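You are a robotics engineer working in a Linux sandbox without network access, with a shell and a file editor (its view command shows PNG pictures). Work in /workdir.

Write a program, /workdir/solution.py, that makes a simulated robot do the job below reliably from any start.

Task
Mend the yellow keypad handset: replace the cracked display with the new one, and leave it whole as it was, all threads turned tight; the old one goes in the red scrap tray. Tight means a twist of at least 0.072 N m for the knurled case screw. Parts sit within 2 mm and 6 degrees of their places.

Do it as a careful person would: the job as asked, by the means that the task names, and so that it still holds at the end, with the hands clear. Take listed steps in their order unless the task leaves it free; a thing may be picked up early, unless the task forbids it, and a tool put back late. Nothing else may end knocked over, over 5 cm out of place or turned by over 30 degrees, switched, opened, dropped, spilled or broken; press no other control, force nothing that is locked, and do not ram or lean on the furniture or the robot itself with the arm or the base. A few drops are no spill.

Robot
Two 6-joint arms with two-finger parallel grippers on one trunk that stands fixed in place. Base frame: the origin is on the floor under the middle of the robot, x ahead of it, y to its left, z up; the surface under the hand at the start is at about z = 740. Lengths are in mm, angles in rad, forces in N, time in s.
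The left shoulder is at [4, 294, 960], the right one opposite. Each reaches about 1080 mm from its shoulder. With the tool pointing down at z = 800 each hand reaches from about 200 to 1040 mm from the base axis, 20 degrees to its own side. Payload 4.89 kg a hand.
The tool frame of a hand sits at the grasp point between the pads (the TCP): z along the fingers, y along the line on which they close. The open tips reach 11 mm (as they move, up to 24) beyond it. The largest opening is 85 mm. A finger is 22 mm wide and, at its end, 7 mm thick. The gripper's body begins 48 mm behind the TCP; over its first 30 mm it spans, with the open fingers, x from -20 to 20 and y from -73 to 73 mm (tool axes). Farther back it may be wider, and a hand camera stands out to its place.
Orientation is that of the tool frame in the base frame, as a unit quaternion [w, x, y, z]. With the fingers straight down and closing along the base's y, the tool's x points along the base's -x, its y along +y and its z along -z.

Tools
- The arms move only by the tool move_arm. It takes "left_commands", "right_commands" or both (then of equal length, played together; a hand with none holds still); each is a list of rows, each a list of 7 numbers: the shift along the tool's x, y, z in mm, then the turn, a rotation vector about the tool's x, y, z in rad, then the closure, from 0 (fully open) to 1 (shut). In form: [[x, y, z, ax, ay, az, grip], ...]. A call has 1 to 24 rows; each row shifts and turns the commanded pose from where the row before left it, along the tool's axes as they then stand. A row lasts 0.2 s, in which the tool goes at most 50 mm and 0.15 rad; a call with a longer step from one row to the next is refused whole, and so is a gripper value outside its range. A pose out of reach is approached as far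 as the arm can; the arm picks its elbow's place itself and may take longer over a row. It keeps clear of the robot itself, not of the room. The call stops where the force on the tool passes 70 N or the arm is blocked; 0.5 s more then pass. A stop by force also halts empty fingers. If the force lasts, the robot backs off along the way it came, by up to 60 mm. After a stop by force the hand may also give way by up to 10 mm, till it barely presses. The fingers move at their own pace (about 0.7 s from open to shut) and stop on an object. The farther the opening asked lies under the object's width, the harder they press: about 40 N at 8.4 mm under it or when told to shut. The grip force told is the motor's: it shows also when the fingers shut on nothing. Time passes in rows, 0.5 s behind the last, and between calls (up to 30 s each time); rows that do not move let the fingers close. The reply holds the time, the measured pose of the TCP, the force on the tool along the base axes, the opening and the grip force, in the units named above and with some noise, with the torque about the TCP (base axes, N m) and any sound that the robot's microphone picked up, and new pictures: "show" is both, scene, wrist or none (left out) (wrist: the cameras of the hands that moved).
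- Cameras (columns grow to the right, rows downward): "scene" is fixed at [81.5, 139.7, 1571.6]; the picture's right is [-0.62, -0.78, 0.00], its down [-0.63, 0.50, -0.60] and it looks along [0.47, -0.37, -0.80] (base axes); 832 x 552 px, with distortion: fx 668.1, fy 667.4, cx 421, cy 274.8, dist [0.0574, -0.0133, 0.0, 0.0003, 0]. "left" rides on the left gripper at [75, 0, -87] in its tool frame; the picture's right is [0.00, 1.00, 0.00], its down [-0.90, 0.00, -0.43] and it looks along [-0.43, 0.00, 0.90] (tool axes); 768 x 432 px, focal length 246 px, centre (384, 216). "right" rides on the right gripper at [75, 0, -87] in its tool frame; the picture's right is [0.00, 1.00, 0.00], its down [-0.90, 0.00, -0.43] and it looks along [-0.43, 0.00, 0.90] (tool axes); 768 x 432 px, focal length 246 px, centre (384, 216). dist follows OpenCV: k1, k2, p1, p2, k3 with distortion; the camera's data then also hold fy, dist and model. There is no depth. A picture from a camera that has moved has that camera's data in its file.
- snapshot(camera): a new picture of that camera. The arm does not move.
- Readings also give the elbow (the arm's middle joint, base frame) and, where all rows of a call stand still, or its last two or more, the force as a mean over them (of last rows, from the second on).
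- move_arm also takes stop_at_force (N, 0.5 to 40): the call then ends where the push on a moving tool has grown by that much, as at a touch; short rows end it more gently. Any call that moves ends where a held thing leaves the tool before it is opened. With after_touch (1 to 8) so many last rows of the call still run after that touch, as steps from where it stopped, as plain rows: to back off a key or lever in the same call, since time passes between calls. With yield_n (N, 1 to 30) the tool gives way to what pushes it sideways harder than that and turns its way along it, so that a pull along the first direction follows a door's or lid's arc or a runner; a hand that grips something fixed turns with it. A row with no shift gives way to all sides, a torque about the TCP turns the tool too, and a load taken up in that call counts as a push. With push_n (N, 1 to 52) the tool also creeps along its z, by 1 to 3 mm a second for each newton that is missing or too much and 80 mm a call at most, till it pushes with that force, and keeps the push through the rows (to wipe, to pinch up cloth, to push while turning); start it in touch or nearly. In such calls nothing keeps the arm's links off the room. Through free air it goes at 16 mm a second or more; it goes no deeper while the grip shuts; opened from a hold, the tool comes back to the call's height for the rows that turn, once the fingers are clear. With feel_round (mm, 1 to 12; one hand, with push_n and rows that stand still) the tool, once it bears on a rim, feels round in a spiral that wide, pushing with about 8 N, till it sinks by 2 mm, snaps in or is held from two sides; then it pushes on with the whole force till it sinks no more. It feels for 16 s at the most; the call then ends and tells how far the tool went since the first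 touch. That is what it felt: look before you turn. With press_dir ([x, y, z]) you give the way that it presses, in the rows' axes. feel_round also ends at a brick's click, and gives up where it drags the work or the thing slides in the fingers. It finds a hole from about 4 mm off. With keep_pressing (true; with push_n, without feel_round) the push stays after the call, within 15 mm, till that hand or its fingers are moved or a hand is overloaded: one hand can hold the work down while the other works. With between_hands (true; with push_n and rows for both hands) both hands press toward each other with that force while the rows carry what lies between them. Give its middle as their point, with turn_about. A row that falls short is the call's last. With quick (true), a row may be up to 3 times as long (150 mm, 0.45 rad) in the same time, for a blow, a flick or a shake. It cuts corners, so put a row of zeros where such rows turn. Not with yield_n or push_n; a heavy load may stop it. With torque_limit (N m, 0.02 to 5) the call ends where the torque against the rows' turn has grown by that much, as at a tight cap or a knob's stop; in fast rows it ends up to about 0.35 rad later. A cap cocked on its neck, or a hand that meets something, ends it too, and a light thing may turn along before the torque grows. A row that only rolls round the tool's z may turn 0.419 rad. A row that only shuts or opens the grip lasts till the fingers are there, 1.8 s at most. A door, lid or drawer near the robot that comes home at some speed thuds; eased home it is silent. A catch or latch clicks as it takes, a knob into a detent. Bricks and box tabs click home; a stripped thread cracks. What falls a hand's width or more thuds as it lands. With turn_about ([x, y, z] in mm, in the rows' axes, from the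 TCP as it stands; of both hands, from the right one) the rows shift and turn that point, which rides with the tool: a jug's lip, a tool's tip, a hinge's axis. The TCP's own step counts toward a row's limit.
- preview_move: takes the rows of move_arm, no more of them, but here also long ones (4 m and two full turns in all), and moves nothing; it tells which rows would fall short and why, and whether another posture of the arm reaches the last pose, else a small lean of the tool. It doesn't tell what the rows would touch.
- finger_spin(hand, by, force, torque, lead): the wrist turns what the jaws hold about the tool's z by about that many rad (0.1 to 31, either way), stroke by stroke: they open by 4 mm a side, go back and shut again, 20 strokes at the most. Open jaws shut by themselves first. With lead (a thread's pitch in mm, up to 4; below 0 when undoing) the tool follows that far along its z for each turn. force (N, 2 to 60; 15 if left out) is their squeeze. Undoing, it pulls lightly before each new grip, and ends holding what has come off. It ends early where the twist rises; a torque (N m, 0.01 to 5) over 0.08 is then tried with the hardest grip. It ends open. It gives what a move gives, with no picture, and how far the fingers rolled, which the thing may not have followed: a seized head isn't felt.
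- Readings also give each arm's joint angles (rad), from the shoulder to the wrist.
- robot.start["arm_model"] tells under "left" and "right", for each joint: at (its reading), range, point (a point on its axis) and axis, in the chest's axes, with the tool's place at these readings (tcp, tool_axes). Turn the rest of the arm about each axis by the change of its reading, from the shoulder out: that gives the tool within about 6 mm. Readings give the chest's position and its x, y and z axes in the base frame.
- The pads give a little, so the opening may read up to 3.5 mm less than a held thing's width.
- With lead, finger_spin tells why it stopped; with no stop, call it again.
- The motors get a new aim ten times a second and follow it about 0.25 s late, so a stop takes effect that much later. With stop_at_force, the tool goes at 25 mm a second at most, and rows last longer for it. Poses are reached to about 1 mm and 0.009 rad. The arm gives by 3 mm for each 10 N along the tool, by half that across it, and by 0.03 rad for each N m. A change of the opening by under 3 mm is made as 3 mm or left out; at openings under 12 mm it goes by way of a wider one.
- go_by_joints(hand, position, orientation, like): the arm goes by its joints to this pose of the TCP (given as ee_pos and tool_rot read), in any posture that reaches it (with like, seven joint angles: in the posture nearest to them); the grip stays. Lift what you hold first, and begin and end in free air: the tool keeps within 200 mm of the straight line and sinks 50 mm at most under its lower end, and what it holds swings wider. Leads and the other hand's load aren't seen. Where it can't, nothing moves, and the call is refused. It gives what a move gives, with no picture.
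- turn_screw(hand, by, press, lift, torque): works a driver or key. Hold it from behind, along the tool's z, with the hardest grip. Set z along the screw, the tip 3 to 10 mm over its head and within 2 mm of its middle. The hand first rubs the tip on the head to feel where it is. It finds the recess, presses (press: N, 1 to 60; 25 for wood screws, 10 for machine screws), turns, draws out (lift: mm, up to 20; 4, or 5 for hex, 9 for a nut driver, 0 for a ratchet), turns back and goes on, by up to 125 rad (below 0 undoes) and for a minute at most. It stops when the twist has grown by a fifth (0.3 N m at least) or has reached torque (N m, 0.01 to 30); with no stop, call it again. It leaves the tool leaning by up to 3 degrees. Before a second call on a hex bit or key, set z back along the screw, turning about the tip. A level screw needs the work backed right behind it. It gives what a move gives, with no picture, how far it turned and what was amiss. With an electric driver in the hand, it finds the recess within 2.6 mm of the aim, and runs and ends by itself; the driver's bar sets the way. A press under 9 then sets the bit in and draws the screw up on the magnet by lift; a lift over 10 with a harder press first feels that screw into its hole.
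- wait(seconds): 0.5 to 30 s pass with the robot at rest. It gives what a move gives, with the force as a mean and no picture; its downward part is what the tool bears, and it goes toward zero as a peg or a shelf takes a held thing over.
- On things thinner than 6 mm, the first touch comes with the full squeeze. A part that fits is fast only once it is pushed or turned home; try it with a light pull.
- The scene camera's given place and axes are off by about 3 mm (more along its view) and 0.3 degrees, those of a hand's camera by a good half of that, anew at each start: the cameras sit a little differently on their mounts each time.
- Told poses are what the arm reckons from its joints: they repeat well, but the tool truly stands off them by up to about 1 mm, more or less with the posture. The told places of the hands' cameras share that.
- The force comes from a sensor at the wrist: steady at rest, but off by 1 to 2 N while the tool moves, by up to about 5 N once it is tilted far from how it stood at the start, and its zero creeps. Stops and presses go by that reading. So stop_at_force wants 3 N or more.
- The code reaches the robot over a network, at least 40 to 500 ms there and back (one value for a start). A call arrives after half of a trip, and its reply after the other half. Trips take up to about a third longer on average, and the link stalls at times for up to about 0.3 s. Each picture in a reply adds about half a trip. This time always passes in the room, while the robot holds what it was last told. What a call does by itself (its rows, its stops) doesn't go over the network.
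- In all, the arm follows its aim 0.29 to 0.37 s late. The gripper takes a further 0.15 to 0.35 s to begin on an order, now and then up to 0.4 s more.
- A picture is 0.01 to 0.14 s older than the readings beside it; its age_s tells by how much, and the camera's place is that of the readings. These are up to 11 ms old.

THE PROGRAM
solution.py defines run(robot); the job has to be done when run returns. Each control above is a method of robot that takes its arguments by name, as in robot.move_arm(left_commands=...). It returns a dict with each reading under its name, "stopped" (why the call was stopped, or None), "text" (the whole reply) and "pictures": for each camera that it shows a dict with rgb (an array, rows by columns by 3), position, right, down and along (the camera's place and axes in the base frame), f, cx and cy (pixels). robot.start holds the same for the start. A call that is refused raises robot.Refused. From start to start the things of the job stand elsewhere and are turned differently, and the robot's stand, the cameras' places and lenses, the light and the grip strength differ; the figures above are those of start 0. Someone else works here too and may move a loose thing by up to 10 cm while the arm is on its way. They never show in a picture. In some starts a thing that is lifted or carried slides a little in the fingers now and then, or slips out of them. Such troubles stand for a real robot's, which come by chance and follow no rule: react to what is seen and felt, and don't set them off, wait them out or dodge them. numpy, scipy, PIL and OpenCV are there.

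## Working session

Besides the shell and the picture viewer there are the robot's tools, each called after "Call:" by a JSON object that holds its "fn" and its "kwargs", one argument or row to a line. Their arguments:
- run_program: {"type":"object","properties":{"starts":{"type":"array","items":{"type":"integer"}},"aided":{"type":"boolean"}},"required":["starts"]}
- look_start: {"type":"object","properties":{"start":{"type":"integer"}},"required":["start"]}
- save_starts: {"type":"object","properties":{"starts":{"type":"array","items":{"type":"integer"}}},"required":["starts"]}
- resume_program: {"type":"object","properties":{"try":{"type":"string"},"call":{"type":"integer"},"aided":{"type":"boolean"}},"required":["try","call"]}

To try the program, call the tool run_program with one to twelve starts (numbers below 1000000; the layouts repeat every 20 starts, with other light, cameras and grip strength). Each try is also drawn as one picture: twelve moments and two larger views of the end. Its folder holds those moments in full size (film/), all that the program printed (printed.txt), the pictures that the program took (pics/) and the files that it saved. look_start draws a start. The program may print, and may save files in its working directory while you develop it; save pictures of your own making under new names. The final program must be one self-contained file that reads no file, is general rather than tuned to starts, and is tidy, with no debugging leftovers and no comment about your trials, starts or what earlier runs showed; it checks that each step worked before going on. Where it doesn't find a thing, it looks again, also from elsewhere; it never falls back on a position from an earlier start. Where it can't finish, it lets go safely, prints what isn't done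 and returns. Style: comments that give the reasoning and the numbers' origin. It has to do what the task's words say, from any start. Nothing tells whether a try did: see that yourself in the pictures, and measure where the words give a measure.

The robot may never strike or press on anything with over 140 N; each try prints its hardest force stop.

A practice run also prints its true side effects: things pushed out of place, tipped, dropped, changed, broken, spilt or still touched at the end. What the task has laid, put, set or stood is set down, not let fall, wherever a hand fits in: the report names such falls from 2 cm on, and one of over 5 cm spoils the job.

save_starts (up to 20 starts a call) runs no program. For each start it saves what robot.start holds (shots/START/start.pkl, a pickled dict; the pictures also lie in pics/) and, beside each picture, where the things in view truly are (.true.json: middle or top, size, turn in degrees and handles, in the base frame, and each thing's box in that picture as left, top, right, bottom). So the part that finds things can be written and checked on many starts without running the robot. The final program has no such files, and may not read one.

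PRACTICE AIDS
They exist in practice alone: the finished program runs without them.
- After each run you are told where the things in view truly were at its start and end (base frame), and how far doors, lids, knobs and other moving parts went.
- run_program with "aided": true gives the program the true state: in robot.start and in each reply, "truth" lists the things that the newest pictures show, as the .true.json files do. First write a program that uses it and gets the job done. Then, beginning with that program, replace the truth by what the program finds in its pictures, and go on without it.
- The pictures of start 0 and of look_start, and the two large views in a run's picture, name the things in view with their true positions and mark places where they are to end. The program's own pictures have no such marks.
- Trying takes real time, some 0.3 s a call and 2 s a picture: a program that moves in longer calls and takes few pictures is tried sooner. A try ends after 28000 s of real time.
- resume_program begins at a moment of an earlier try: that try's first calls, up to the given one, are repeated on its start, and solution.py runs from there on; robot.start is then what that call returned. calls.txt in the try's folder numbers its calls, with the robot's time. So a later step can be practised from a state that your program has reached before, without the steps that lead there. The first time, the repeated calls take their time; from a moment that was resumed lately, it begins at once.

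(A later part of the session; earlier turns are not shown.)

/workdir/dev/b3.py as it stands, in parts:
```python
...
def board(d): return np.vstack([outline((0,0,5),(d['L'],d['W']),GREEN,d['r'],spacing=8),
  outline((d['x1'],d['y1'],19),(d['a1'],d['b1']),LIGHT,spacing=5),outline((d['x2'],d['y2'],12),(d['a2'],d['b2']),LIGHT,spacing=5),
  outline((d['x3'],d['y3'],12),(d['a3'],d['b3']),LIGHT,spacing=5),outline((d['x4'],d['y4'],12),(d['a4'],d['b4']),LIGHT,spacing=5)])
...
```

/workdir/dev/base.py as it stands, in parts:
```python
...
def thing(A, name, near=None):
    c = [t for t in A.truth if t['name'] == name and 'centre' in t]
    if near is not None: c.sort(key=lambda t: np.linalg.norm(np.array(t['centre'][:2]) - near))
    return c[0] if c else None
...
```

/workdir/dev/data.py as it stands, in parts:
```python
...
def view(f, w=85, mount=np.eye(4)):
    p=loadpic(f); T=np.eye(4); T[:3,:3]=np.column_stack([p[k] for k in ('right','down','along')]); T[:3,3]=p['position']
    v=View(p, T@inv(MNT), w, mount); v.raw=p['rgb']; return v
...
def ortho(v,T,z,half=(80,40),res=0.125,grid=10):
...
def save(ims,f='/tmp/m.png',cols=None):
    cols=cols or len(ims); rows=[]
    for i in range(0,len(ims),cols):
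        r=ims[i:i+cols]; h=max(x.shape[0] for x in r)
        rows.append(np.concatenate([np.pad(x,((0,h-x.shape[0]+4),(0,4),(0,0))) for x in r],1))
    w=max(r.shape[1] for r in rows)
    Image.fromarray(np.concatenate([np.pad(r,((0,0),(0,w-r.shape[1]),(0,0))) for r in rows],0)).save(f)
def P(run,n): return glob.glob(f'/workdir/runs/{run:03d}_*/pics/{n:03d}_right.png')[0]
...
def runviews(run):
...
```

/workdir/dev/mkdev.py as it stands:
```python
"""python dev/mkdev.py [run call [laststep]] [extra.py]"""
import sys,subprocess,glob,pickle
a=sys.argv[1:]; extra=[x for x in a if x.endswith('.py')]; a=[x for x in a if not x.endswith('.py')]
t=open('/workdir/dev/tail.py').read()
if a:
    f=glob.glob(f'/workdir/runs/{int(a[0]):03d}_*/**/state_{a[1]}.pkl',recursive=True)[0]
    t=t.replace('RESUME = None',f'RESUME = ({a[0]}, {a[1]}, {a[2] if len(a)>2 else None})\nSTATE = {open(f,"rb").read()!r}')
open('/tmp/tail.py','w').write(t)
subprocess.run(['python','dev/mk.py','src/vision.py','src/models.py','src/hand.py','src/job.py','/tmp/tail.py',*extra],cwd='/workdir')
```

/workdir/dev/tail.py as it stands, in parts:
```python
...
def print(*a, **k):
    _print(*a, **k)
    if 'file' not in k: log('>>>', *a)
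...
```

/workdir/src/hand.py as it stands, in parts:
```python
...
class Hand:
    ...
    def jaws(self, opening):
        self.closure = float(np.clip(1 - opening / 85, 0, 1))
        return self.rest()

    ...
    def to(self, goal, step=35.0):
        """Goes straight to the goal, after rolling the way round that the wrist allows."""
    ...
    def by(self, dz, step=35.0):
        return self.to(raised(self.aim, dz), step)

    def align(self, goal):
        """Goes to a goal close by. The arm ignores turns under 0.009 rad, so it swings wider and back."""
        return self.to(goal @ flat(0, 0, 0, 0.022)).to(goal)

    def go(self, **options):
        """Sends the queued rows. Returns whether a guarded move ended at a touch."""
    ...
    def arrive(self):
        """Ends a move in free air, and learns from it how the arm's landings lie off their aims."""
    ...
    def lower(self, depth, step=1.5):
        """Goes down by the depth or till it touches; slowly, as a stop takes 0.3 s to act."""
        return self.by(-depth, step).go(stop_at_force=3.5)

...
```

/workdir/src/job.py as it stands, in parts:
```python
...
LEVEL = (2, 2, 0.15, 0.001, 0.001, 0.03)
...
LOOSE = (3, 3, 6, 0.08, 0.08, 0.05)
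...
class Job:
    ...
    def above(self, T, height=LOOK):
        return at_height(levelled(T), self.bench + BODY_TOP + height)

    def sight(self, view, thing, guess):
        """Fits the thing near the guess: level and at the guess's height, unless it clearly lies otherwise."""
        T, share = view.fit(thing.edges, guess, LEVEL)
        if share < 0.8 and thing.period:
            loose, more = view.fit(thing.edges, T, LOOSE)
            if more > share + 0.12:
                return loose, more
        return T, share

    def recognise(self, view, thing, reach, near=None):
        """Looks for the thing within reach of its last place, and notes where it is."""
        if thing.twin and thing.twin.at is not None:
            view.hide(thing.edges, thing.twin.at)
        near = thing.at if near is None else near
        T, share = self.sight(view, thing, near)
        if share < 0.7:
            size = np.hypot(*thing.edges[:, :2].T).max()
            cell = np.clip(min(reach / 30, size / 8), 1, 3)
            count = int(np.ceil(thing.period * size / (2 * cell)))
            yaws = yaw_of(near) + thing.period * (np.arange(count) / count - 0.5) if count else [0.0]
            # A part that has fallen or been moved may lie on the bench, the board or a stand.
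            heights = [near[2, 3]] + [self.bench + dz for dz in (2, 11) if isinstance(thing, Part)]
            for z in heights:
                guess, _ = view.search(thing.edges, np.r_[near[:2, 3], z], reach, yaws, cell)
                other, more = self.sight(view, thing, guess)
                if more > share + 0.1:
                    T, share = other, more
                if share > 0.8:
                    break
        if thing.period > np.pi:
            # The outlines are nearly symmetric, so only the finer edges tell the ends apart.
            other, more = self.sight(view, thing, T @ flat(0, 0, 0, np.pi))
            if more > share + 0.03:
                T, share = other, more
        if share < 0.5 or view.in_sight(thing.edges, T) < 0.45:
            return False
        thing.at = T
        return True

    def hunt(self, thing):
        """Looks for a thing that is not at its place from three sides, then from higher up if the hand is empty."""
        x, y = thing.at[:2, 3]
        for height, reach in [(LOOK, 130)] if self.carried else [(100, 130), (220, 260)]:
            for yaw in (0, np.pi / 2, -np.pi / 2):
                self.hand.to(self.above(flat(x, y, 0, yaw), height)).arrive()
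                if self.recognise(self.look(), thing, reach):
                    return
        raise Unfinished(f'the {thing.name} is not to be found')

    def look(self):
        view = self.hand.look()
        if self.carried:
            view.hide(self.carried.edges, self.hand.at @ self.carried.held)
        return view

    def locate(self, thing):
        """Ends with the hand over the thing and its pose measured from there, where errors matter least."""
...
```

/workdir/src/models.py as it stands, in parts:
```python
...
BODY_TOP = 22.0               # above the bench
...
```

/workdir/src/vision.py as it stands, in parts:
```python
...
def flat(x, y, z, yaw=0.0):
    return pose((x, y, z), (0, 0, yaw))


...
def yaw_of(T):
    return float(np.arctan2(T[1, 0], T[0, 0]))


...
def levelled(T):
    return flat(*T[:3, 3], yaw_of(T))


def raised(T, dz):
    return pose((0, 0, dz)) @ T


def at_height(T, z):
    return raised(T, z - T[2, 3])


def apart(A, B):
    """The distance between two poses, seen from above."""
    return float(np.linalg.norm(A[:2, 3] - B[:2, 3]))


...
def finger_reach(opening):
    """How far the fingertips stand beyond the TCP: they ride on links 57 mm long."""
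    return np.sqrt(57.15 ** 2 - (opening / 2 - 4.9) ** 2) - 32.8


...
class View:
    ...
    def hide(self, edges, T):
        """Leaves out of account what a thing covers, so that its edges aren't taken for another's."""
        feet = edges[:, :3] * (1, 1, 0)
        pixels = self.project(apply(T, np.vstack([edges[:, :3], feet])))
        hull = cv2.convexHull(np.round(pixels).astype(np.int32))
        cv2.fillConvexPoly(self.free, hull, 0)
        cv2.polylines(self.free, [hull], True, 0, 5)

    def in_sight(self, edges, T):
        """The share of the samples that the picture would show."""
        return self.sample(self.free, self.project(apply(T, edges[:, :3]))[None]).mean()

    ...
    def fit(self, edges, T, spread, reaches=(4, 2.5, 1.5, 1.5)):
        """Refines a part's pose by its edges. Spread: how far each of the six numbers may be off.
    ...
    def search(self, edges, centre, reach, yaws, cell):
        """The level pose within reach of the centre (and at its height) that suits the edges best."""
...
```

View /tmp/m.png

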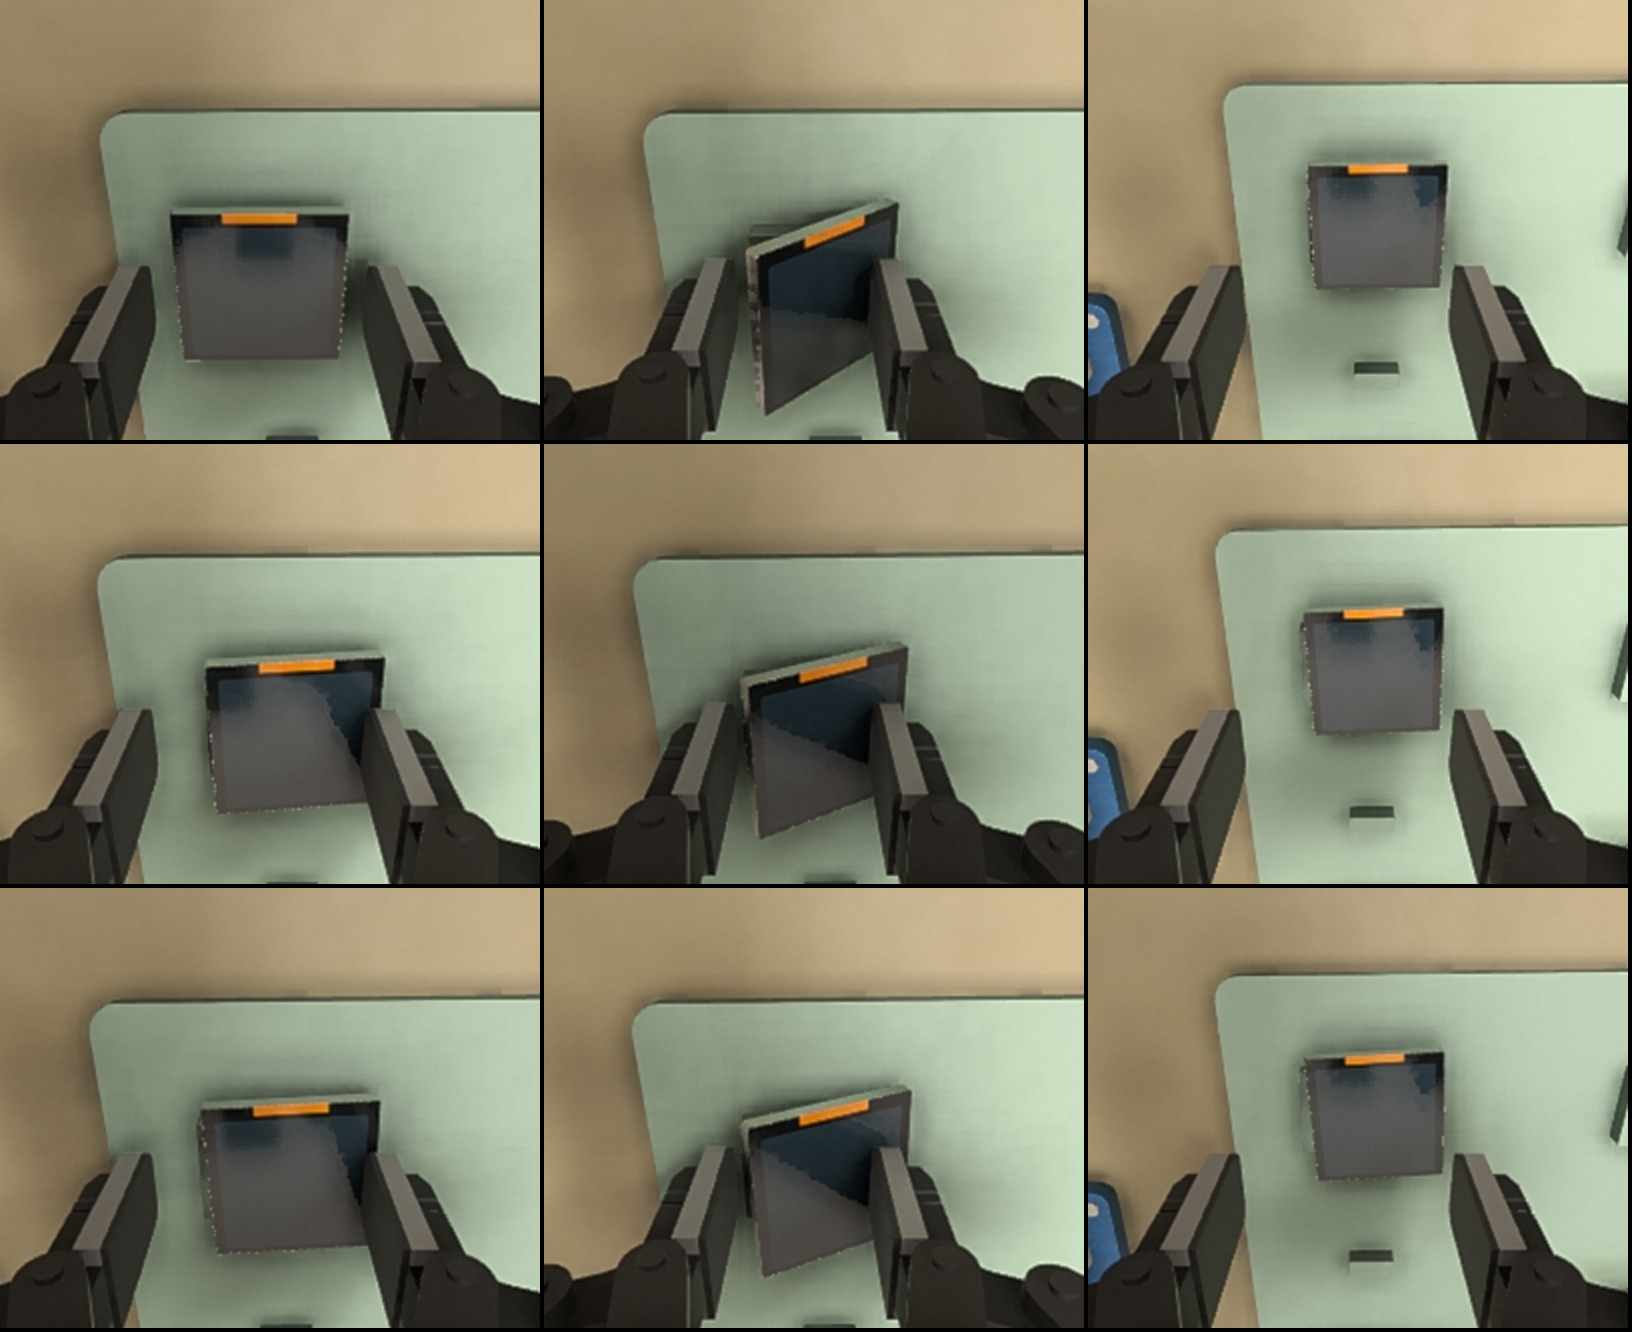

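```bash
cd /workdir && ls runs/009_*/pics/*right.png | tr '\n' ' '; python dev/mont.py 2>&1 | head -5; cat dev/mont.py; cat runs/009_*/printed.txt | cut -c1-200 | head -70
```

```text
runs/009_start1/pics/000_right.png runs/009_start1/pics/004_right.png runs/009_start1/pics/006_right.png runs/009_start1/pics/009_right.png runs/009_start1/pics/013_right.png runs/009_start1/pics/019_right.png runs/009_start1/pics/038_right.png runs/009_start1/pics/045_right.png runs/009_start1/pics/048_right.png runs/009_start1/pics/053_right.png runs/009_start1/pics/075_right.png runs/009_start1/pics/078_right.png runs/009_start1/pics/080_right.png runs/009_start1/pics/084_right.png runs/009_start1/pics/086_right.png runs/009_start1/pics/088_right.png runs/009_start1/pics/090_right.png runs/009_start1/pics/096_right.png runs/009_start1/pics/098_right.png runs/009_start1/pics/102_right.png runs/009_start1/pics/104_right.png runs/009_start1/pics/106_right.png runs/009_start1/pics/112_right.png runs/009_start1/pics/114_right.png runs/009_start1/pics/117_right.png runs/009_start1/pics/119_right.png runs/009_start1/pics/121_right.png runs/009_start1/pics/127_right.png runs/009_start1/pics/129_right.png runs/009_start1/pics/133_right.png runs/009_start1/pics/135_right.png runs/009_start1/pics/137_right.png runs/009_start1/pics/139_right.png runs/009_start1/pics/141_right.png runs/009_start1/pics/143_right.png runs/009_start1/pics/147_right.png runs/009_start1/pics/149_right.png runs/009_start1/pics/152_right.png runs/009_start1/pics/155_right.png runs/009_start1/pics/158_right.png runs/009_start1/pics/160_right.png runs/009_start1/pics/164_right.png runs/009_start1/pics/166_right.png runs/009_start1/pics/169_right.png runs/009_start1/pics/173_right.png runs/009_start1/pics/175_right.png runs/009_start1/pics/177_right.png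 runs/009_start1/pics/181_right.png runs/009_start1/pics/184_right.png runs/009_start1/pics/187_right.png runs/009_start1/pics/190_right.png runs/009_start1/pics/195_right.png runs/009_start1/pics/200_right.png runs/009_start1/pics/204_right.png runs/009_start1/pics/209_right.png runs/009_start1/pics/214_right.png runs/009_start1/pics/229_right.png runs/009_start1/pics/234_right.png runs/009_start1/pics/250_right.png runs/009_start1/pics/254_right.png runs/009_start1/pics/270_right.png runs/009_start1/pics/274_right.png runs/009_start1/pics/290_right.png runs/009_start1/pics/295_right.png runs/009_start1/pics/297_right.png usage: mont.py [-h] [-o O] [-c C] [-s S] [-k K] [-r R] files [files ...]
mont.py: error: the following arguments are required: files
import sys
from PIL import Image, ImageDraw
def mont(files, out, cols=2, scale=1.0, crop=None, rot=0):
    ims=[]
    for f in files:
        im=Image.open(f).convert('RGB')
        if crop: im=im.crop(crop)
        if rot: im=im.rotate(rot,expand=True)
        im=im.resize((int(im.width*scale),int(im.height*scale)),Image.LANCZOS)
        ImageDraw.Draw(im).text((4,4),'/'.join(f.split('/')[-3:]),fill=(0,255,255))
        ims.append(im)
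    w=max(i.width for i in ims);h=max(i.height for i in ims)
    W=Image.new('RGB',(w*cols,h*((len(ims)+cols-1)//cols)))
    for i,im in enumerate(ims): W.paste(im,((i%cols)*w,(i//cols)*h))
    W.save(out)
if __name__=='__main__':
    import argparse
    a=argparse.ArgumentParser();a.add_argument('files',nargs='+');a.add_argument('-o',default='/tmp/m.png');a.add_argument('-c',type=int,default=2);a.add_argument('-s',type=float,default=1);a.add_argument('-k',type=lambda s:tuple(map(int,s.split(','))));a.add_argument('-r',type=int,default=0)
    x=a.parse_args();mont(x.files,x.o,x.c,x.s,x.k,x.r)
at screw t=20.8 p=[ 674.1 -260.   798.8] c=[ 674. -260.  799.] rot=[ 0.006 -0.    -2.859] F=[0.2 0.5 0.7] T=[-0.06  0.03  0.01] w=21.8 ff=0.0  
stroke 0 t=25.4 p=[ 674.1 -260.   799.4] c=[ 674. -260.  799.] rot=[0.003 0.003 2.945] F=[0.48 0.49 0.19] T=[0.   0.   0.02] w=13.6 ff=40.5  
stroke 1 t=34.4 p=[ 673.8 -260.1  800.9] c=[ 674.  -260.   800.2] rot=[0.    0.    2.945] F=[-0.17  0.12  2.39] T=[0.01 0.   0.02] w=13.6 ff=40.7  
stroke 2 t=43.2 p=[ 673.8 -260.1  801.4] c=[ 674.  -260.   800.2] rot=[0.003 0.003 2.943] F=[-0.46  0.21  2.95] T=[-0.01 -0.05  0.  ] w=13.6 ff=40.7  
stroke 3 t=52.4 p=[ 673.8 -260.   802.1] c=[ 674.  -260.   801.4] rot=[0.    0.003 2.945] F=[-0.75  0.22  2.89] T=[-0.02 -0.03  0.03] w=13.3 ff=40.9  
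stroke 4 t=61.1 p=[ 674.1 -259.7  802.2] c=[ 674.  -260.   801.4] rot=[0.    0.    2.943] F=[-0.04  0.    2.64] T=[0.06 0.02 0.01] w=13.6 ff=40.4  
stroke 5 t=70.2 p=[ 673.7 -260.1  803. ] c=[ 674.  -260.   802.6] rot=[0.003 0.003 2.943] F=[ 0.21 -0.09  2.48] T=[-0.02  0.04  0.01] w=13.3 ff=40.4  
 pull t=71.8 p=[ 673.6 -260.1  805.1] c=[ 674.  -260.   805.6] rot=[0.003 0.    2.939] F=[ 0.08 -0.1  -0.48] T=[ 0.02 -0.01  0.  ] w=13.3 ff=40.9  
     yellow front cover [735.0, -260.0, 768.0] y-90.0 t0 [762.0, 773.0]; knurled case screw [674.0, -260.0, 780.0] y106.0 t0 [773.0, 786.0]; knurled case screw [796.0, -260.0, 774.0] y-90.0 t0 [768.0,
stroke 6 t=81.7 p=[ 673.8 -259.5  802.8] c=[ 674.  -260.   802.6] rot=[ 0.003 -0.003  2.939] F=[ 0.07 -0.07  0.18] T=[-0.04 -0.03  0.  ] w=13.6 ff=40.7  
     knurled case screw [674.0, -260.0, 778.0] y78.0 t0 [771.0, 784.0]; knurled case screw [796.0, -260.0, 774.0] y-90.0 t0 [768.0, 781.0]
     knurled case screw [674.0, -260.0, 778.0] y78.0 t0 [771.0, 784.0]; knurled case screw [796.0, -260.0, 774.0] y-90.0 t0 [768.0, 781.0]
at screw t=91.7 p=[ 795.7 -259.7  799.5] c=[ 795.8 -259.8  799.4] rot=[-0.006 -0.003 -2.865] F=[0.1 0.1 0.2] T=[-0.03  0.01  0.01] w=20.7 ff=0.1  
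stroke 0 t=96.5 p=[ 796.1 -259.8  800.2] c=[ 795.8 -259.8  799.4] rot=[0.    0.003 2.937] F=[ 0.34 -0.13  2.78] T=[-0.03  0.03 -0.01] w=13.6 ff=41.2  
stroke 1 t=105.3 p=[ 796.  -259.3  801.2] c=[ 795.8 -259.8  800.6] rot=[-0.003  0.003  2.935] F=[ 0.1  -0.08  2.51] T=[-0.02  0.05  0.01] w=13.6 ff=40.4  
stroke 2 t=114.1 p=[ 795.7 -259.7  801. ] c=[ 795.8 -259.8  800.6] rot=[0.003 0.003 2.933] F=[0.17 0.12 0.52] T=[-0.02  0.06  0.02] w=13.6 ff=40.6  
stroke 3 t=123.0 p=[ 795.6 -259.5  802.5] c=[ 795.8 -259.8  801.8] rot=[-0.003  0.     2.933] F=[-0.01 -0.12  2.26] T=[-0.02  0.03 -0.01] w=13.3 ff=40.8  
stroke 4 t=131.6 p=[ 795.7 -259.3  802.2] c=[ 795.8 -259.8  801.8] rot=[0.006 0.003 2.933] F=[-0.5  -0.09  2.57] T=[0.02 0.   0.  ] w=13.6 ff=40.5  
stroke 5 t=140.4 p=[ 795.7 -259.3  803.4] c=[ 795.8 -259.8  803. ] rot=[-0.003 -0.006  2.931] F=[ 0.02 -0.02  0.15] T=[ 0.01 -0.01  0.01] w=13.3 ff=40.7  
stroke 6 t=149.2 p=[ 795.7 -259.4  802.9] c=[ 795.8 -259.8  803. ] rot=[ 0.    -0.003  2.931] F=[ 0.13  0.45 -0.12] T=[-0.05  0.    0.  ] w=13.6 ff=40.6  
     knurled case screw [674.0, -261.0, 778.0] y78.0 t0 [771.0, 784.0]; knurled case screw [796.0, -260.0, 778.0] y77.0 t0 [771.0, 784.0]
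     knurled case screw [674.0, -261.0, 778.0] y78.0 t0 [771.0, 784.0]; knurled case screw [796.0, -260.0, 778.0] y77.0 t0 [771.0, 784.0]
     new display [600.0, -132.0, 754.0] y-94.0 t0 [752.0, 756.0]; display retainer [735.0, -260.0, 765.0] y-89.0 t0 [762.0, 768.0]; keypad [708.0, -261.0, 771.0] y-89.0 t0 [767.0, 774.0]; earpiece cap
at cover t=157.2 p=[ 735.1 -259.9  783.9] c=[ 735.1 -259.9  783.9] rot=[ 0.002 -0.004 -0.002] F=[0.2  0.45 0.17] T=[-0.01  0.01  0.01] w=70.7 ff=0.0  
grip t=158.8 p=[ 735.2 -259.9  784.1] c=[ 735.1 -259.9  783.9] rot=[ 0.002 -0.006 -0.002] F=[0.1  0.46 0.36] T=[-0.08  0.    0.  ] w=58.1 ff=32.1  
lift t=160.7 p=[ 735.3 -259.9  788. ] c=[ 735.1 -260.   787.9] rot=[ 0.002 -0.006 -0.002] F=[-0.08  0.29 -0.31] T=[-0.07 -0.03  0.  ] w=58.1 ff=31.9  
     new display [600.0, -132.0, 754.0] y-94.0 t0 [752.0, 756.0]; display retainer [735.0, -260.0, 765.0] y-89.0 t0 [762.0, 768.0]; keypad [708.0, -261.0, 771.0] y-89.0 t0 [767.0, 774.0]; earpiece cap
     new display [600.0, -132.0, 754.0] y-94.0 t0 [752.0, 756.0]; display retainer [735.0, -260.0, 765.0] y-89.0 t0 [762.0, 768.0]; keypad [708.0, -261.0, 771.0] y-89.0 t0 [767.0, 774.0]; earpiece cap
cover down t=168.5 p=[761.3 -32.5 771.6] c=[761.2 -32.7 771.6] rot=[ 0.    -0.002 -0.066] F=[0.1 0.2 1. ] T=[-0.03 -0.08  0.01] w=58.1 ff=32.2 stopped in row 5 (right hand): the force on the tool chan
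     yellow front cover [761.0, -33.0, 755.0] y-94.0 t0 [749.0, 761.0]; knurled case screw [700.0, -29.0, 762.0] y75.0 t0 [755.0, 768.0]; knurled case screw [822.0, -36.0, 762.0] y73.0 t0 [755.0, 768.
     new display [600.0, -132.0, 754.0] y-94.0 t0 [752.0, 756.0]; display retainer [735.0, -260.0, 765.0] y-89.0 t0 [762.0, 768.0]; keypad [708.0, -261.0, 771.0] y-89.0 t0 [767.0, 774.0]; earpiece cap
grip ret t=176.0 p=[ 730.5 -259.8  784.4] c=[ 730.2 -260.1  784. ] rot=[ 0.     0.002 -0.002] F=[-0.09  1.13  1.62] T=[-0.11  0.03  0.  ] w=50.0 ff=31.7  
     new display [600.0, -132.0, 754.0] y-94.0 t0 [752.0, 756.0]; display retainer [735.0, -260.0, 779.0] y-90.0 t0 [775.0, 782.0]; keypad [707.0, -260.0, 784.0] y-90.0 t0 [781.0, 788.0]; earpiece cap
retainer down t=183.1 p=[ 769.3 -132.   774.2] c=[ 769.5 -132.   774.2] rot=[-0.004  0.    -0.07 ] F=[0.8 0.2 1.6] T=[-0.02  0.11  0.02] w=50.0 ff=31.9 stopped in row 5 (right hand): the force on the 
     new display [600.0, -132.0, 754.0] y-94.0 t0 [752.0, 756.0]; display retainer [774.0, -132.0, 755.0] y-94.0 t0 [752.0, 758.0]; keypad [747.0, -131.0, 761.0] y-94.0 t0 [757.0, 764.0]; earpiece cap
grip disp t=189.9 p=[ 755.3 -259.5  785.9] c=[ 755.2 -259.8  785.1] rot=[ 0.    -0.002  0.004] F=[0.04 0.31 1.53] T=[-0.11  0.06  0.  ] w=43.9 ff=31.7  
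     cracked display [755.0, -260.0, 772.0] y-90.0 t0 [770.0, 774.0]; handset body [735.0, -260.0, 762.0] y-90.0 t0 [752.0, 772.0]
tray t=196.9 p=[ 774.5 -440.2  767.7] c=[ 775.2 -440.   767.7] rot=[ 0.002 -0.002  0.004] F=[0.6 0.9 0.9] T=[-0.13  0.09  0.02] w=43.9 ff=31.8 stopped in row 5 (right hand): the force on the tool chan
     cracked display [774.0, -440.0, 746.0] y-90.0 t0 [744.0, 748.0]
     new display [600.0, -132.0, 754.0] y-94.0 t0 [752.0, 756.0]
grip new t=205.7 p=[ 600.1 -131.6  774.9] c=[ 600.  -131.8  775. ] rot=[ 0.004 -0.002 -0.068] F=[ 0.18 -0.05  0.79] T=[-0.01  0.03  0.02] w=43.9 ff=39.8  
     new display [600.0, -132.0, 754.0] y-94.0 t0 [752.0, 756.0]
above t=211.3 p=[ 755.1 -259.5  788.8] c=[ 755.2 -259.5  788.9] rot=[-0.006 -0.002 -0.006] F=[0.3 0.5 0.6] T=[-0.08  0.04  0.02] w=43.9 ff=39.8  
     new display [755.0, -260.0, 768.0] y-90.0 t0 [766.0, 770.0]; handset body [735.0, -260.0, 762.0] y-90.0 t0 [752.0, 772.0]
seat 785.9 t=213.3 p=[ 755.1 -259.5  785.5] c=[ 755.2 -259.5  785.5] rot=[-0.004 -0.002 -0.006] F=[-0.2  0.3  1.4] T=[-0.06 -0.02  0.02] w=43.9 ff=40.1 stopped in row 7 (right hand): the force on the 
     new display [755.0, -260.0, 765.0] y-90.0 t0 [763.0, 767.0]; handset body [735.0, -260.0, 762.0] y-90.0 t0 [752.0, 772.0]
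press t=215.0 p=[ 755.1 -259.5  785.3] c=[ 755.2 -259.5  784. ] rot=[-0.004 -0.002 -0.006] F=[-0.89 -0.08  4.47] T=[0.08 0.02 0.04] w=43.9 ff=39.7  
     new display [755.0, -260.0, 764.0] y-90.0 t0 [762.0, 767.0]; handset body [735.0, -260.0, 762.0] y-90.0 t0 [752.0, 772.0]
     new display [755.0, -260.0, 764.0] y-90.0 t0 [762.0, 766.0]; handset body [735.0, -260.0, 762.0] y-90.0 t0 [752.0, 772.0]
grip ret t=222.8 p=[ 769.  -132.   774.5] c=[ 769.2 -132.   774.4] rot=[ 0.002  0.004 -0.066] F=[0.14 0.25 0.61] T=[-0.03  0.03  0.03] w=50.0 ff=31.8  
above t=228.2 p=[ 730.7 -259.9  788.2] c=[ 730.6 -259.8  788.3] rot=[-0.002  0.002 -0.004] F=[0.1 0.1 0.2] T=[-0.02  0.01  0.02] w=50.0 ff=31.4  
     new display [755.0, -260.0, 764.0] y-90.0 t0 [762.0, 766.0]; display retainer [736.0, -260.0, 769.0] y-90.0 t1 [765.0, 773.0]; keypad [708.0, -260.0, 775.0] y-90.0 t1 [771.0, 778.0]; earpiece cap
seat 784.4 t=230.1 p=[ 730.5 -259.9  785.5] c=[ 730.6 -259.9  785.5] rot=[-0.002  0.002 -0.002] F=[-0.9 -0.4  0.7] T=[ 0.06 -0.11  0.01] w=50.0 ff=31.7 stopped in row 6 (right hand): the force on the 
     new display [755.0, -260.0, 764.0] y-90.0 t0 [762.0, 766.0]; display retainer [736.0, -260.0, 766.0] y-90.0 t1 [763.0, 770.0]; keypad [708.0, -260.0, 772.0] y-90.0 t1 [768.0, 776.0]; earpiece cap
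press t=231.7 p=[ 730.3 -259.8  785.1] c=[ 730.6 -259.9  784. ] rot=[-0.002 -0.002 -0.004] F=[-1.1  -0.08  2.28] T=[-0.01 -0.11  0.02] w=50.0 ff=32.3  
     new display [755.0, -260.0, 764.0] y-90.0 t0 [762.0, 766.0]; display retainer [735.0, -260.0, 765.0] y-90.0 t0 [762.0, 768.0]; keypad [708.0, -260.0, 771.0] y-90.0 t0 [767.0, 774.0]; earpiece cap
grip cover t=239.6 p=[760.8 -32.7 771.8] c=[761.1 -32.6 771.8] rot=[-0.002  0.    -0.066] F=[0.31 0.25 0.67] T=[-0.06  0.07  0.01] w=58.1 ff=31.6  
above t=246.4 p=[ 735.  -260.2  790.4] c=[ 735.1 -260.   790.2] rot=[0.    0.002 0.   ] F=[-0.1  0.1  0.3] T=[-0.01 -0.03  0.02] w=58.1 ff=31.8  
     new display [755.0, -260.0, 764.0] y-90.0 t0 [762.0, 766.0]; display retainer [735.0, -260.0, 765.0] y-90.0 t0 [762.0, 768.0]; keypad [708.0, -260.0, 771.0] y-90.0 t0 [767.0, 774.0]; earpiece cap
seat 784.1 t=248.6 p=[ 735.2 -260.1  784.9] c=[ 735.1 -260.   784.9] rot=[0.    0.002 0.   ] F=[0.  0.  0.9] T=[-0.01 -0.04  0.  ] w=58.1 ff=31.4 stopped in row 8 (right hand): the force on the tool c
     new display [755.0, -260.0, 764.0] y-90.0 t0 [762.0, 766.0]; display retainer [735.0, -260.0, 765.0] y-90.0 t0 [762.0, 768.0]; keypad [708.0, -260.0, 771.0] y-90.0 t0 [767.0, 774.0]; earpiece cap
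press t=250.2 p=[ 735.2 -260.1  784.5] c=[ 735.1 -260.   783.4] rot=[ 0.002 -0.002  0.   ] F=[-0.95  0.09  2.92] T=[ 0.04 -0.13 -0.02] w=58.1 ff=31.6  
     new display [755.0, -260.0, 764.0] y-90.0 t0 [762.0, 766.0]; display retainer [735.0, -260.0, 765.0] y-90.0 t0 [762.0, 768.0]; keypad [708.0, -260.0, 771.0] y-90.0 t0 [767.0, 774.0]; earpiece cap
     knurled case screw [674.0, -260.0, 778.0] y77.0 t0 [771.0, 784.0]; knurled case screw [841.0, -264.0, 747.0] y101.0 t180 [740.0, 753.0]
at screw t=258.2 p=[ 674.1 -259.8  803.5] c=[ 674.  -259.9  803.4] rot=[0.003 0.003 2.937] F=[ 0.  -0.1  0.6] T=[0.02 0.   0.02] w=23.5 ff=0.2  
 pressed t=260.4 p=[ 674.2 -259.7  803.5] c=[ 674.  -259.9  802.1] rot=[0.    0.006 2.937] F=[-0.32  0.21  3.02] T=[-0.05  0.02  0.02] w=13.6 ff=41.2  
stroke 0 t=264.3 p=[ 673.7 -259.9  802.8] c=[ 674.  -259.9  802.1] rot=[ 0.003 -0.003 -2.863] F=[-0.1   0.46  3.38] T=[-0.05 -0.02  0.02] w=13.6 ff=41.0  
     yellow front cover [736.0, -260.0, 768.0] y-90.0 t0 [762.0, 773.0]; knurled case screw [674.0, -260.0, 777.0] y105.0 t0 [770.0, 784.0]; knurled case screw [841.0, -264.0, 747.0] y101.0 t180 [740.
 pressed t=270.4 p=[ 673.4 -259.6  802.7] c=[ 674.  -259.9  801.4] rot=[-0.006 -0.006  2.943] F=[-0.35  0.    2.54] T=[-0.01 -0.03  0.03] w=13.6 ff=40.9  
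stroke 1 t=274.3 p=[ 673.5 -259.9  801.9] c=[ 674.  -259.9  801.4] rot=[-0.006  0.003 -2.859] F=[-2.48 -0.3   4.16] T=[-0.07  0.07  0.01] w=13.6 ff=40.9  
```

```bash
cd /workdir && python - <<'E'
import re
s=open('src/job.py').read()
a=s.index("    def sight(self, view, thing, guess):"); b=s.index("    def hunt(self, thing):")
s=s[:a]+'''    def recognise(self, view, thing, reach, near=None):
        """Looks for the thing within reach of its last place, and notes where it is."""
        if thing.twin and thing.twin.at is not None:
            view.hide(thing.edges, thing.twin.at)
        near = levelled(thing.at if near is None else near)
        T, share = view.fit(thing.edges, near, LEVEL)
        size = np.hypot(*thing.edges[:, :2].T).max()
        cell = np.clip(min(reach / 30, size / 8), 1, 3)
        count = int(np.ceil(thing.period * size / (2 * cell)))
        yaws = yaw_of(near) + thing.period * (np.arange(count) / count - 0.5) if count else [0.0]
        # A part that has fallen or been moved may lie on the bench, the board, a stand or the handset.
        for z in [near[2, 3]] + [self.bench + dz for dz in (2, 11, BODY_TOP) if isinstance(thing, Part)]:
            if share > 0.85:
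                break
            guess, _ = view.search(thing.edges, np.r_[near[:2, 3], z], reach, yaws, cell)
            other, more = view.fit(thing.edges, guess, LEVEL)
            if more > share + 0.1:
                T, share = other, more
        if share < 0.8 and thing.period:
            other, more = view.fit(thing.edges, T, LOOSE)
            if more > share + 0.15:
                T, share = other, more
        if thing.period > np.pi:
            # The outlines are nearly symmetric, so only the finer edges tell the ends apart.
            other, more = view.fit(thing.edges, T @ flat(0, 0, 0, np.pi), LEVEL)
            if more > share + 0.03:
                T, share = other, more
        if share < 0.5 or view.in_sight(thing.edges, T) < 0.45:
            return False
        thing.at = T
        return True

'''+s[b:]
open('src/job.py','w').write(s)
E
cat > dev/x_reach.py <<'E'
def _exp(self):
    h = self.hand
    self.new.at = self.board.at @ flat(-100, -60, 12)
    h.jaws(55)
    self.locate(self.new)
    for tips, dy, ask in [(0.0, 0, 35.5), (0.6, 0, 35.5), (0.6, .6, 35.5), (1.0, 0, 35.5), (1.0, .6, 35.5), (1.0, -.6, 35.5), (1.0, 0, 35.5), (1.3, 0, 35.5), (1.3, 0.6, 35.5), (1.6, 0, 41), (1.9, 0, 41), (1.6, 0, 35.5), (1.9, 0, 41),(2.3, 0, 41)]:
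        goal = self.new.at @ flat(0, dy, tips + finger_reach(44))
        h.align(at_height(goal, h.aim[2, 3])).to(raised(goal, 8)).go()
        h.lower(8, 2.7)
        z = h.at[2, 3]
        h.jaws(ask).go(); print('tips', tips, 'real %.1f' % (z - 752.07 - finger_reach(44)), 'dy', dy, 'ask', ask, 'closed', h.opening, h.at[2, 3], h.force)
        h.jaws(55); self.locate(self.new)
Job.fit_new_display = _exp
E
python dev/mkdev.py 12 101 6 dev/x_reach.py
```

```text
(no output)
```

Call:
{"fn": "resume_program", "kwargs": {
  "try": "012_start22",
  "call": 101,
  "aided": true
}}

```text
start 22: the program ran to its end; ended at 333 s after 77 calls; force stops 0; side effects: none; picture: runs/015_start22/film.png
truly, at the start (base frame, mm): new display middle [560.0, -123.0, 754.0], turned -88.0 degrees; display retainer middle [685.0, -260.0, 765.0], turned -90.0 degrees; keypad middle [657.0, -260.0, 771.0], turned -90.0 degrees; yellow front cover middle [685.0, -260.0, 768.0], turned -90.0 degrees; knurled case screw middle [624.0, -260.0, 774.0], turned -90.0 degrees; knurled case screw middle [746.0, -260.0, 774.0], turned -90.0 degrees; cracked display middle [705.0, -260.0, 764.0], turned -90.0 degrees; red scrap tray top [725.0, -440.0, 744.0], turned -90.0 degrees; processor shield middle [565.0, 109.0, 754.0], turned -90.0 degrees; zoom camera middle [620.0, 109.0, 754.0], turned -90.0 degrees; vibration motor middle [565.0, 161.0, 755.0], turned -90.0 degrees; wide camera middle [620.0, 161.0, 754.0], turned -90.0 degrees; spares board middle [658.0, -59.0, 749.0], turned -88.0 degrees; lens ring middle [675.0, 161.0, 754.0], turned -90.0 degrees; charging port module middle [565.0, 213.0, 755.0], turned -90.0 degrees; sim holder middle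 [620.0, 213.0, 754.0], turned -90.0 degrees
truly, at the end (base frame, mm): new display middle [559.0, -94.0, 751.0], turned -88.0 degrees; display retainer middle [733.0, -105.0, 755.0], turned -88.0 degrees; keypad middle [705.0, -107.0, 761.0], turned -88.0 degrees; earpiece capsule middle [780.0, -104.0, 759.0], turned -88.0 degrees; yellow front cover middle [711.0, -7.0, 755.0], turned -88.0 degrees; knurled case screw middle [585.0, -430.0, 753.0], turned -33.0 degrees; knurled case screw middle [586.0, -391.0, 753.0], turned -31.0 degrees; cracked display middle [725.0, -438.0, 746.0], turned -90.0 degrees; red scrap tray top [725.0, -440.0, 744.0], turned -90.0 degrees; spares board middle [658.0, -58.0, 749.0], turned -88.0 degrees; processor shield middle [565.0, 109.0, 754.0], turned -90.0 degrees; handset body middle [685.0, -260.0, 762.0], turned -90.0 degrees; zoom camera middle [620.0, 109.0, 754.0], turned -90.0 degrees; vibration motor middle [565.0, 161.0, 755.0], turned -90.0 degrees; wide camera middle [620.0, 161.0, 754.0], turned -90.0 degrees; speaker module middle [565.0, 265.0, 755.0], turned -90.0 degrees
tips 0.0 real -0.3 dy 0 ask 35.5 closed 44.0 773.6 [-0.24  0.29  0.36]
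tips 0.6 real 0.7 dy 0 ask 35.5 closed 44.0 774.7 [-0.04  0.62  0.14]
tips 0.6 real 1.4 dy 0.6 ask 35.5 closed 44.0 775.2 [-0.26  0.75  1.46]
tips 1.0 real 1.1 dy 0 ask 35.5 closed 44.0 775.0 [0.2  0.22 0.3 ]
tips 1.0 real 1.4 dy 0.6 ask 35.5 closed 44.0 775.3 [0.13 0.35 0.68]
tips 1.0 real 1.1 dy -0.6 ask 35.5 closed 44.0 775.0 [-0.15  0.24  0.65]
tips 1.0 real 0.8 dy 0 ask 35.5 closed 44.0 774.7 [0.07 0.14 0.2 ]
tips 1.3 real 2.0 dy 0 ask 35.5 closed 36.1 776.3 [-0.22  0.85  2.23]
tips 1.3 real 1.2 dy 0.6 ask 35.5 closed 44.0 775.1 [-0.12  0.13  0.46]
tips 1.6 real 1.8 dy 0 ask 41 closed 40.7 775.6 [0.06 0.29 0.66]
tips 1.9 real 1.7 dy 0 ask 41 closed 40.7 775.4 [-0.26  0.12  0.65]
tips 1.6 real 1.7 dy 0 ask 35.5 closed 36.1 775.4 [-0.23  0.23  0.77]
tips 1.9 real 0.7 dy 0 ask 41 closed 40.7 774.9 [-0.11  0.08  1.46]
tips 2.3 real -2.0 dy 0 ask 41 closed 41.1 773.9 [-0.69 -0.63  3.82]
done: fit the new display
```

```bash
cd /workdir && cat > /tmp/a.py <<'E'
import sys; sys.path.insert(0,'dev')
from data import *
from models import *
ims=[]
for n in (129,133,135,137):
    v=view(P(9,n),44); print(n,v.camera[:3,3].round(0))
    ims.append(ortho(v,flat(735,-260,762),1.5,half=(72,34),res=0.16))
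save(ims)
E
python /tmp/a.py
```

```text
129 [ 525. -128.  893.]
133 [ 525. -128.  863.]
135 [ 524. -127.  885.]
137 [ 680. -260.  885.]
```

View /tmp/m.png

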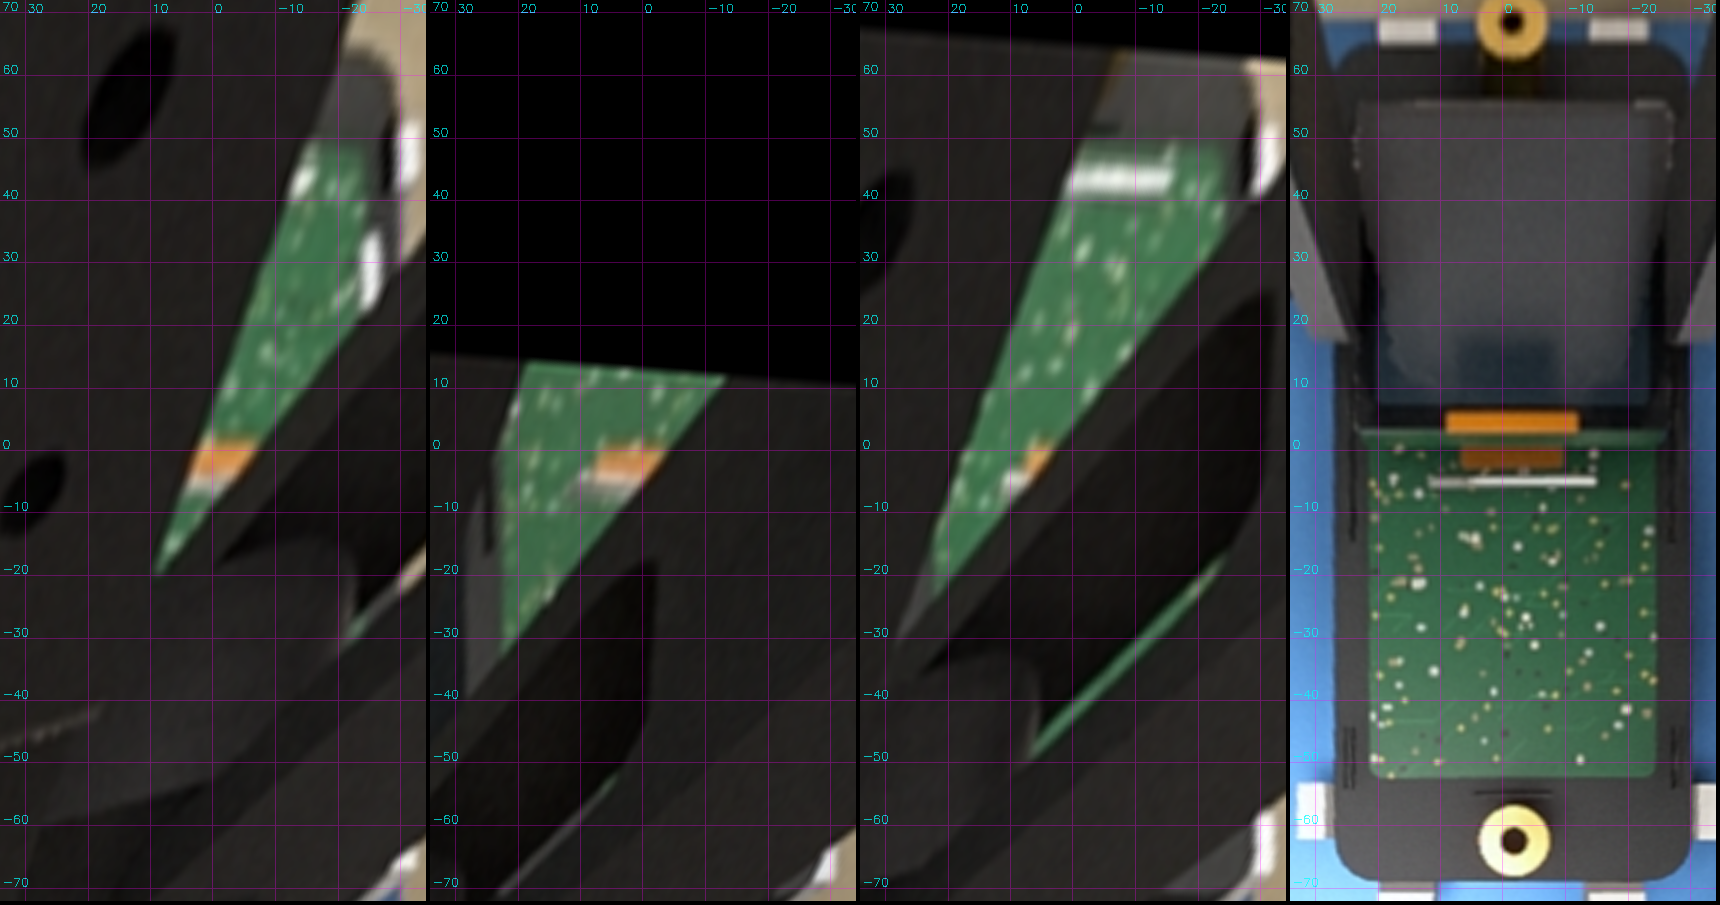

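```bash
cd /workdir && cat > dev/x_reach.py <<'E'
def _exp(self):
    h = self.hand
    h.jaws(85)
    for yaw, dx, z in ((0, 30, 30), (np.pi / 2, 20, 30), (-np.pi / 2, 20, 30)):
        h.to(self.above(h.aim)).to(self.above(self.handset.at @ flat(dx, 0, 0, yaw) @ flat(20, 0, 0))).by(-10).arrive(); h.look()
Job.fit_new_display = _exp
E
python dev/mkdev.py 12 101 6 dev/x_reach.py
```

```text
(no output)
```

Call:
{"fn": "resume_program", "kwargs": {
  "try": "012_start22",
  "call": 101
}}

```text
start 22: the program ran to its end; ended at 240 s after 7 calls; force stops 0; side effects: none; picture: runs/016_start22/film.png
truly, at the start (base frame, mm): new display middle [560.0, -123.0, 754.0], turned -88.0 degrees; display retainer middle [685.0, -260.0, 765.0], turned -90.0 degrees; keypad middle [657.0, -260.0, 771.0], turned -90.0 degrees; yellow front cover middle [685.0, -260.0, 768.0], turned -90.0 degrees; knurled case screw middle [624.0, -260.0, 774.0], turned -90.0 degrees; knurled case screw middle [746.0, -260.0, 774.0], turned -90.0 degrees; cracked display middle [705.0, -260.0, 764.0], turned -90.0 degrees; red scrap tray top [725.0, -440.0, 744.0], turned -90.0 degrees; processor shield middle [565.0, 109.0, 754.0], turned -90.0 degrees; zoom camera middle [620.0, 109.0, 754.0], turned -90.0 degrees; vibration motor middle [565.0, 161.0, 755.0], turned -90.0 degrees; wide camera middle [620.0, 161.0, 754.0], turned -90.0 degrees; spares board middle [658.0, -59.0, 749.0], turned -88.0 degrees; lens ring middle [675.0, 161.0, 754.0], turned -90.0 degrees; charging port module middle [565.0, 213.0, 755.0], turned -90.0 degrees; sim holder middle [620.0, 213.0, 754.0], turned -90.0 degrees
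truly, at the end (base frame, mm): new display middle [560.0, -123.0, 754.0], turned -88.0 degrees; display retainer middle [733.0, -106.0, 755.0], turned -88.0 degrees; keypad middle [705.0, -107.0, 761.0], turned -88.0 degrees; earpiece capsule middle [780.0, -105.0, 759.0], turned -88.0 degrees; yellow front cover middle [711.0, -7.0, 755.0], turned -88.0 degrees; knurled case screw middle [585.0, -430.0, 753.0], turned -33.0 degrees; knurled case screw middle [586.0, -391.0, 753.0], turned -31.0 degrees; cracked display middle [725.0, -438.0, 746.0], turned -90.0 degrees; red scrap tray top [725.0, -440.0, 744.0], turned -90.0 degrees; handset body middle [685.0, -260.0, 762.0], turned -90.0 degrees; red scrap tray middle [725.0, -440.0, 751.0], turned -90.0 degrees; repair leaflet middle [939.0, -292.0, 873.0], turned -87.0 degrees; screw block middle [585.0, -410.0, 746.0], turned -90.0 degrees; spares board middle [658.0, -59.0, 749.0], turned -88.0 degrees; speaker module middle [565.0, 265.0, 755.0], turned -90.0 degrees; charging port module middle [565.0, 213.0, 755.0], turned -90.0 degrees
done: fit the new display
```

```bash
cd /workdir && cat > /tmp/a.py <<'E'
import sys; sys.path.insert(0,'dev')
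from data import *
from models import *
V=runviews(16)
ims=[ortho(V[n](),flat(685,-260,762),1.5,half=(66,34),res=0.125) for n in V]
save(ims)
E
python /tmp/a.py
```

```text
(no output)
```

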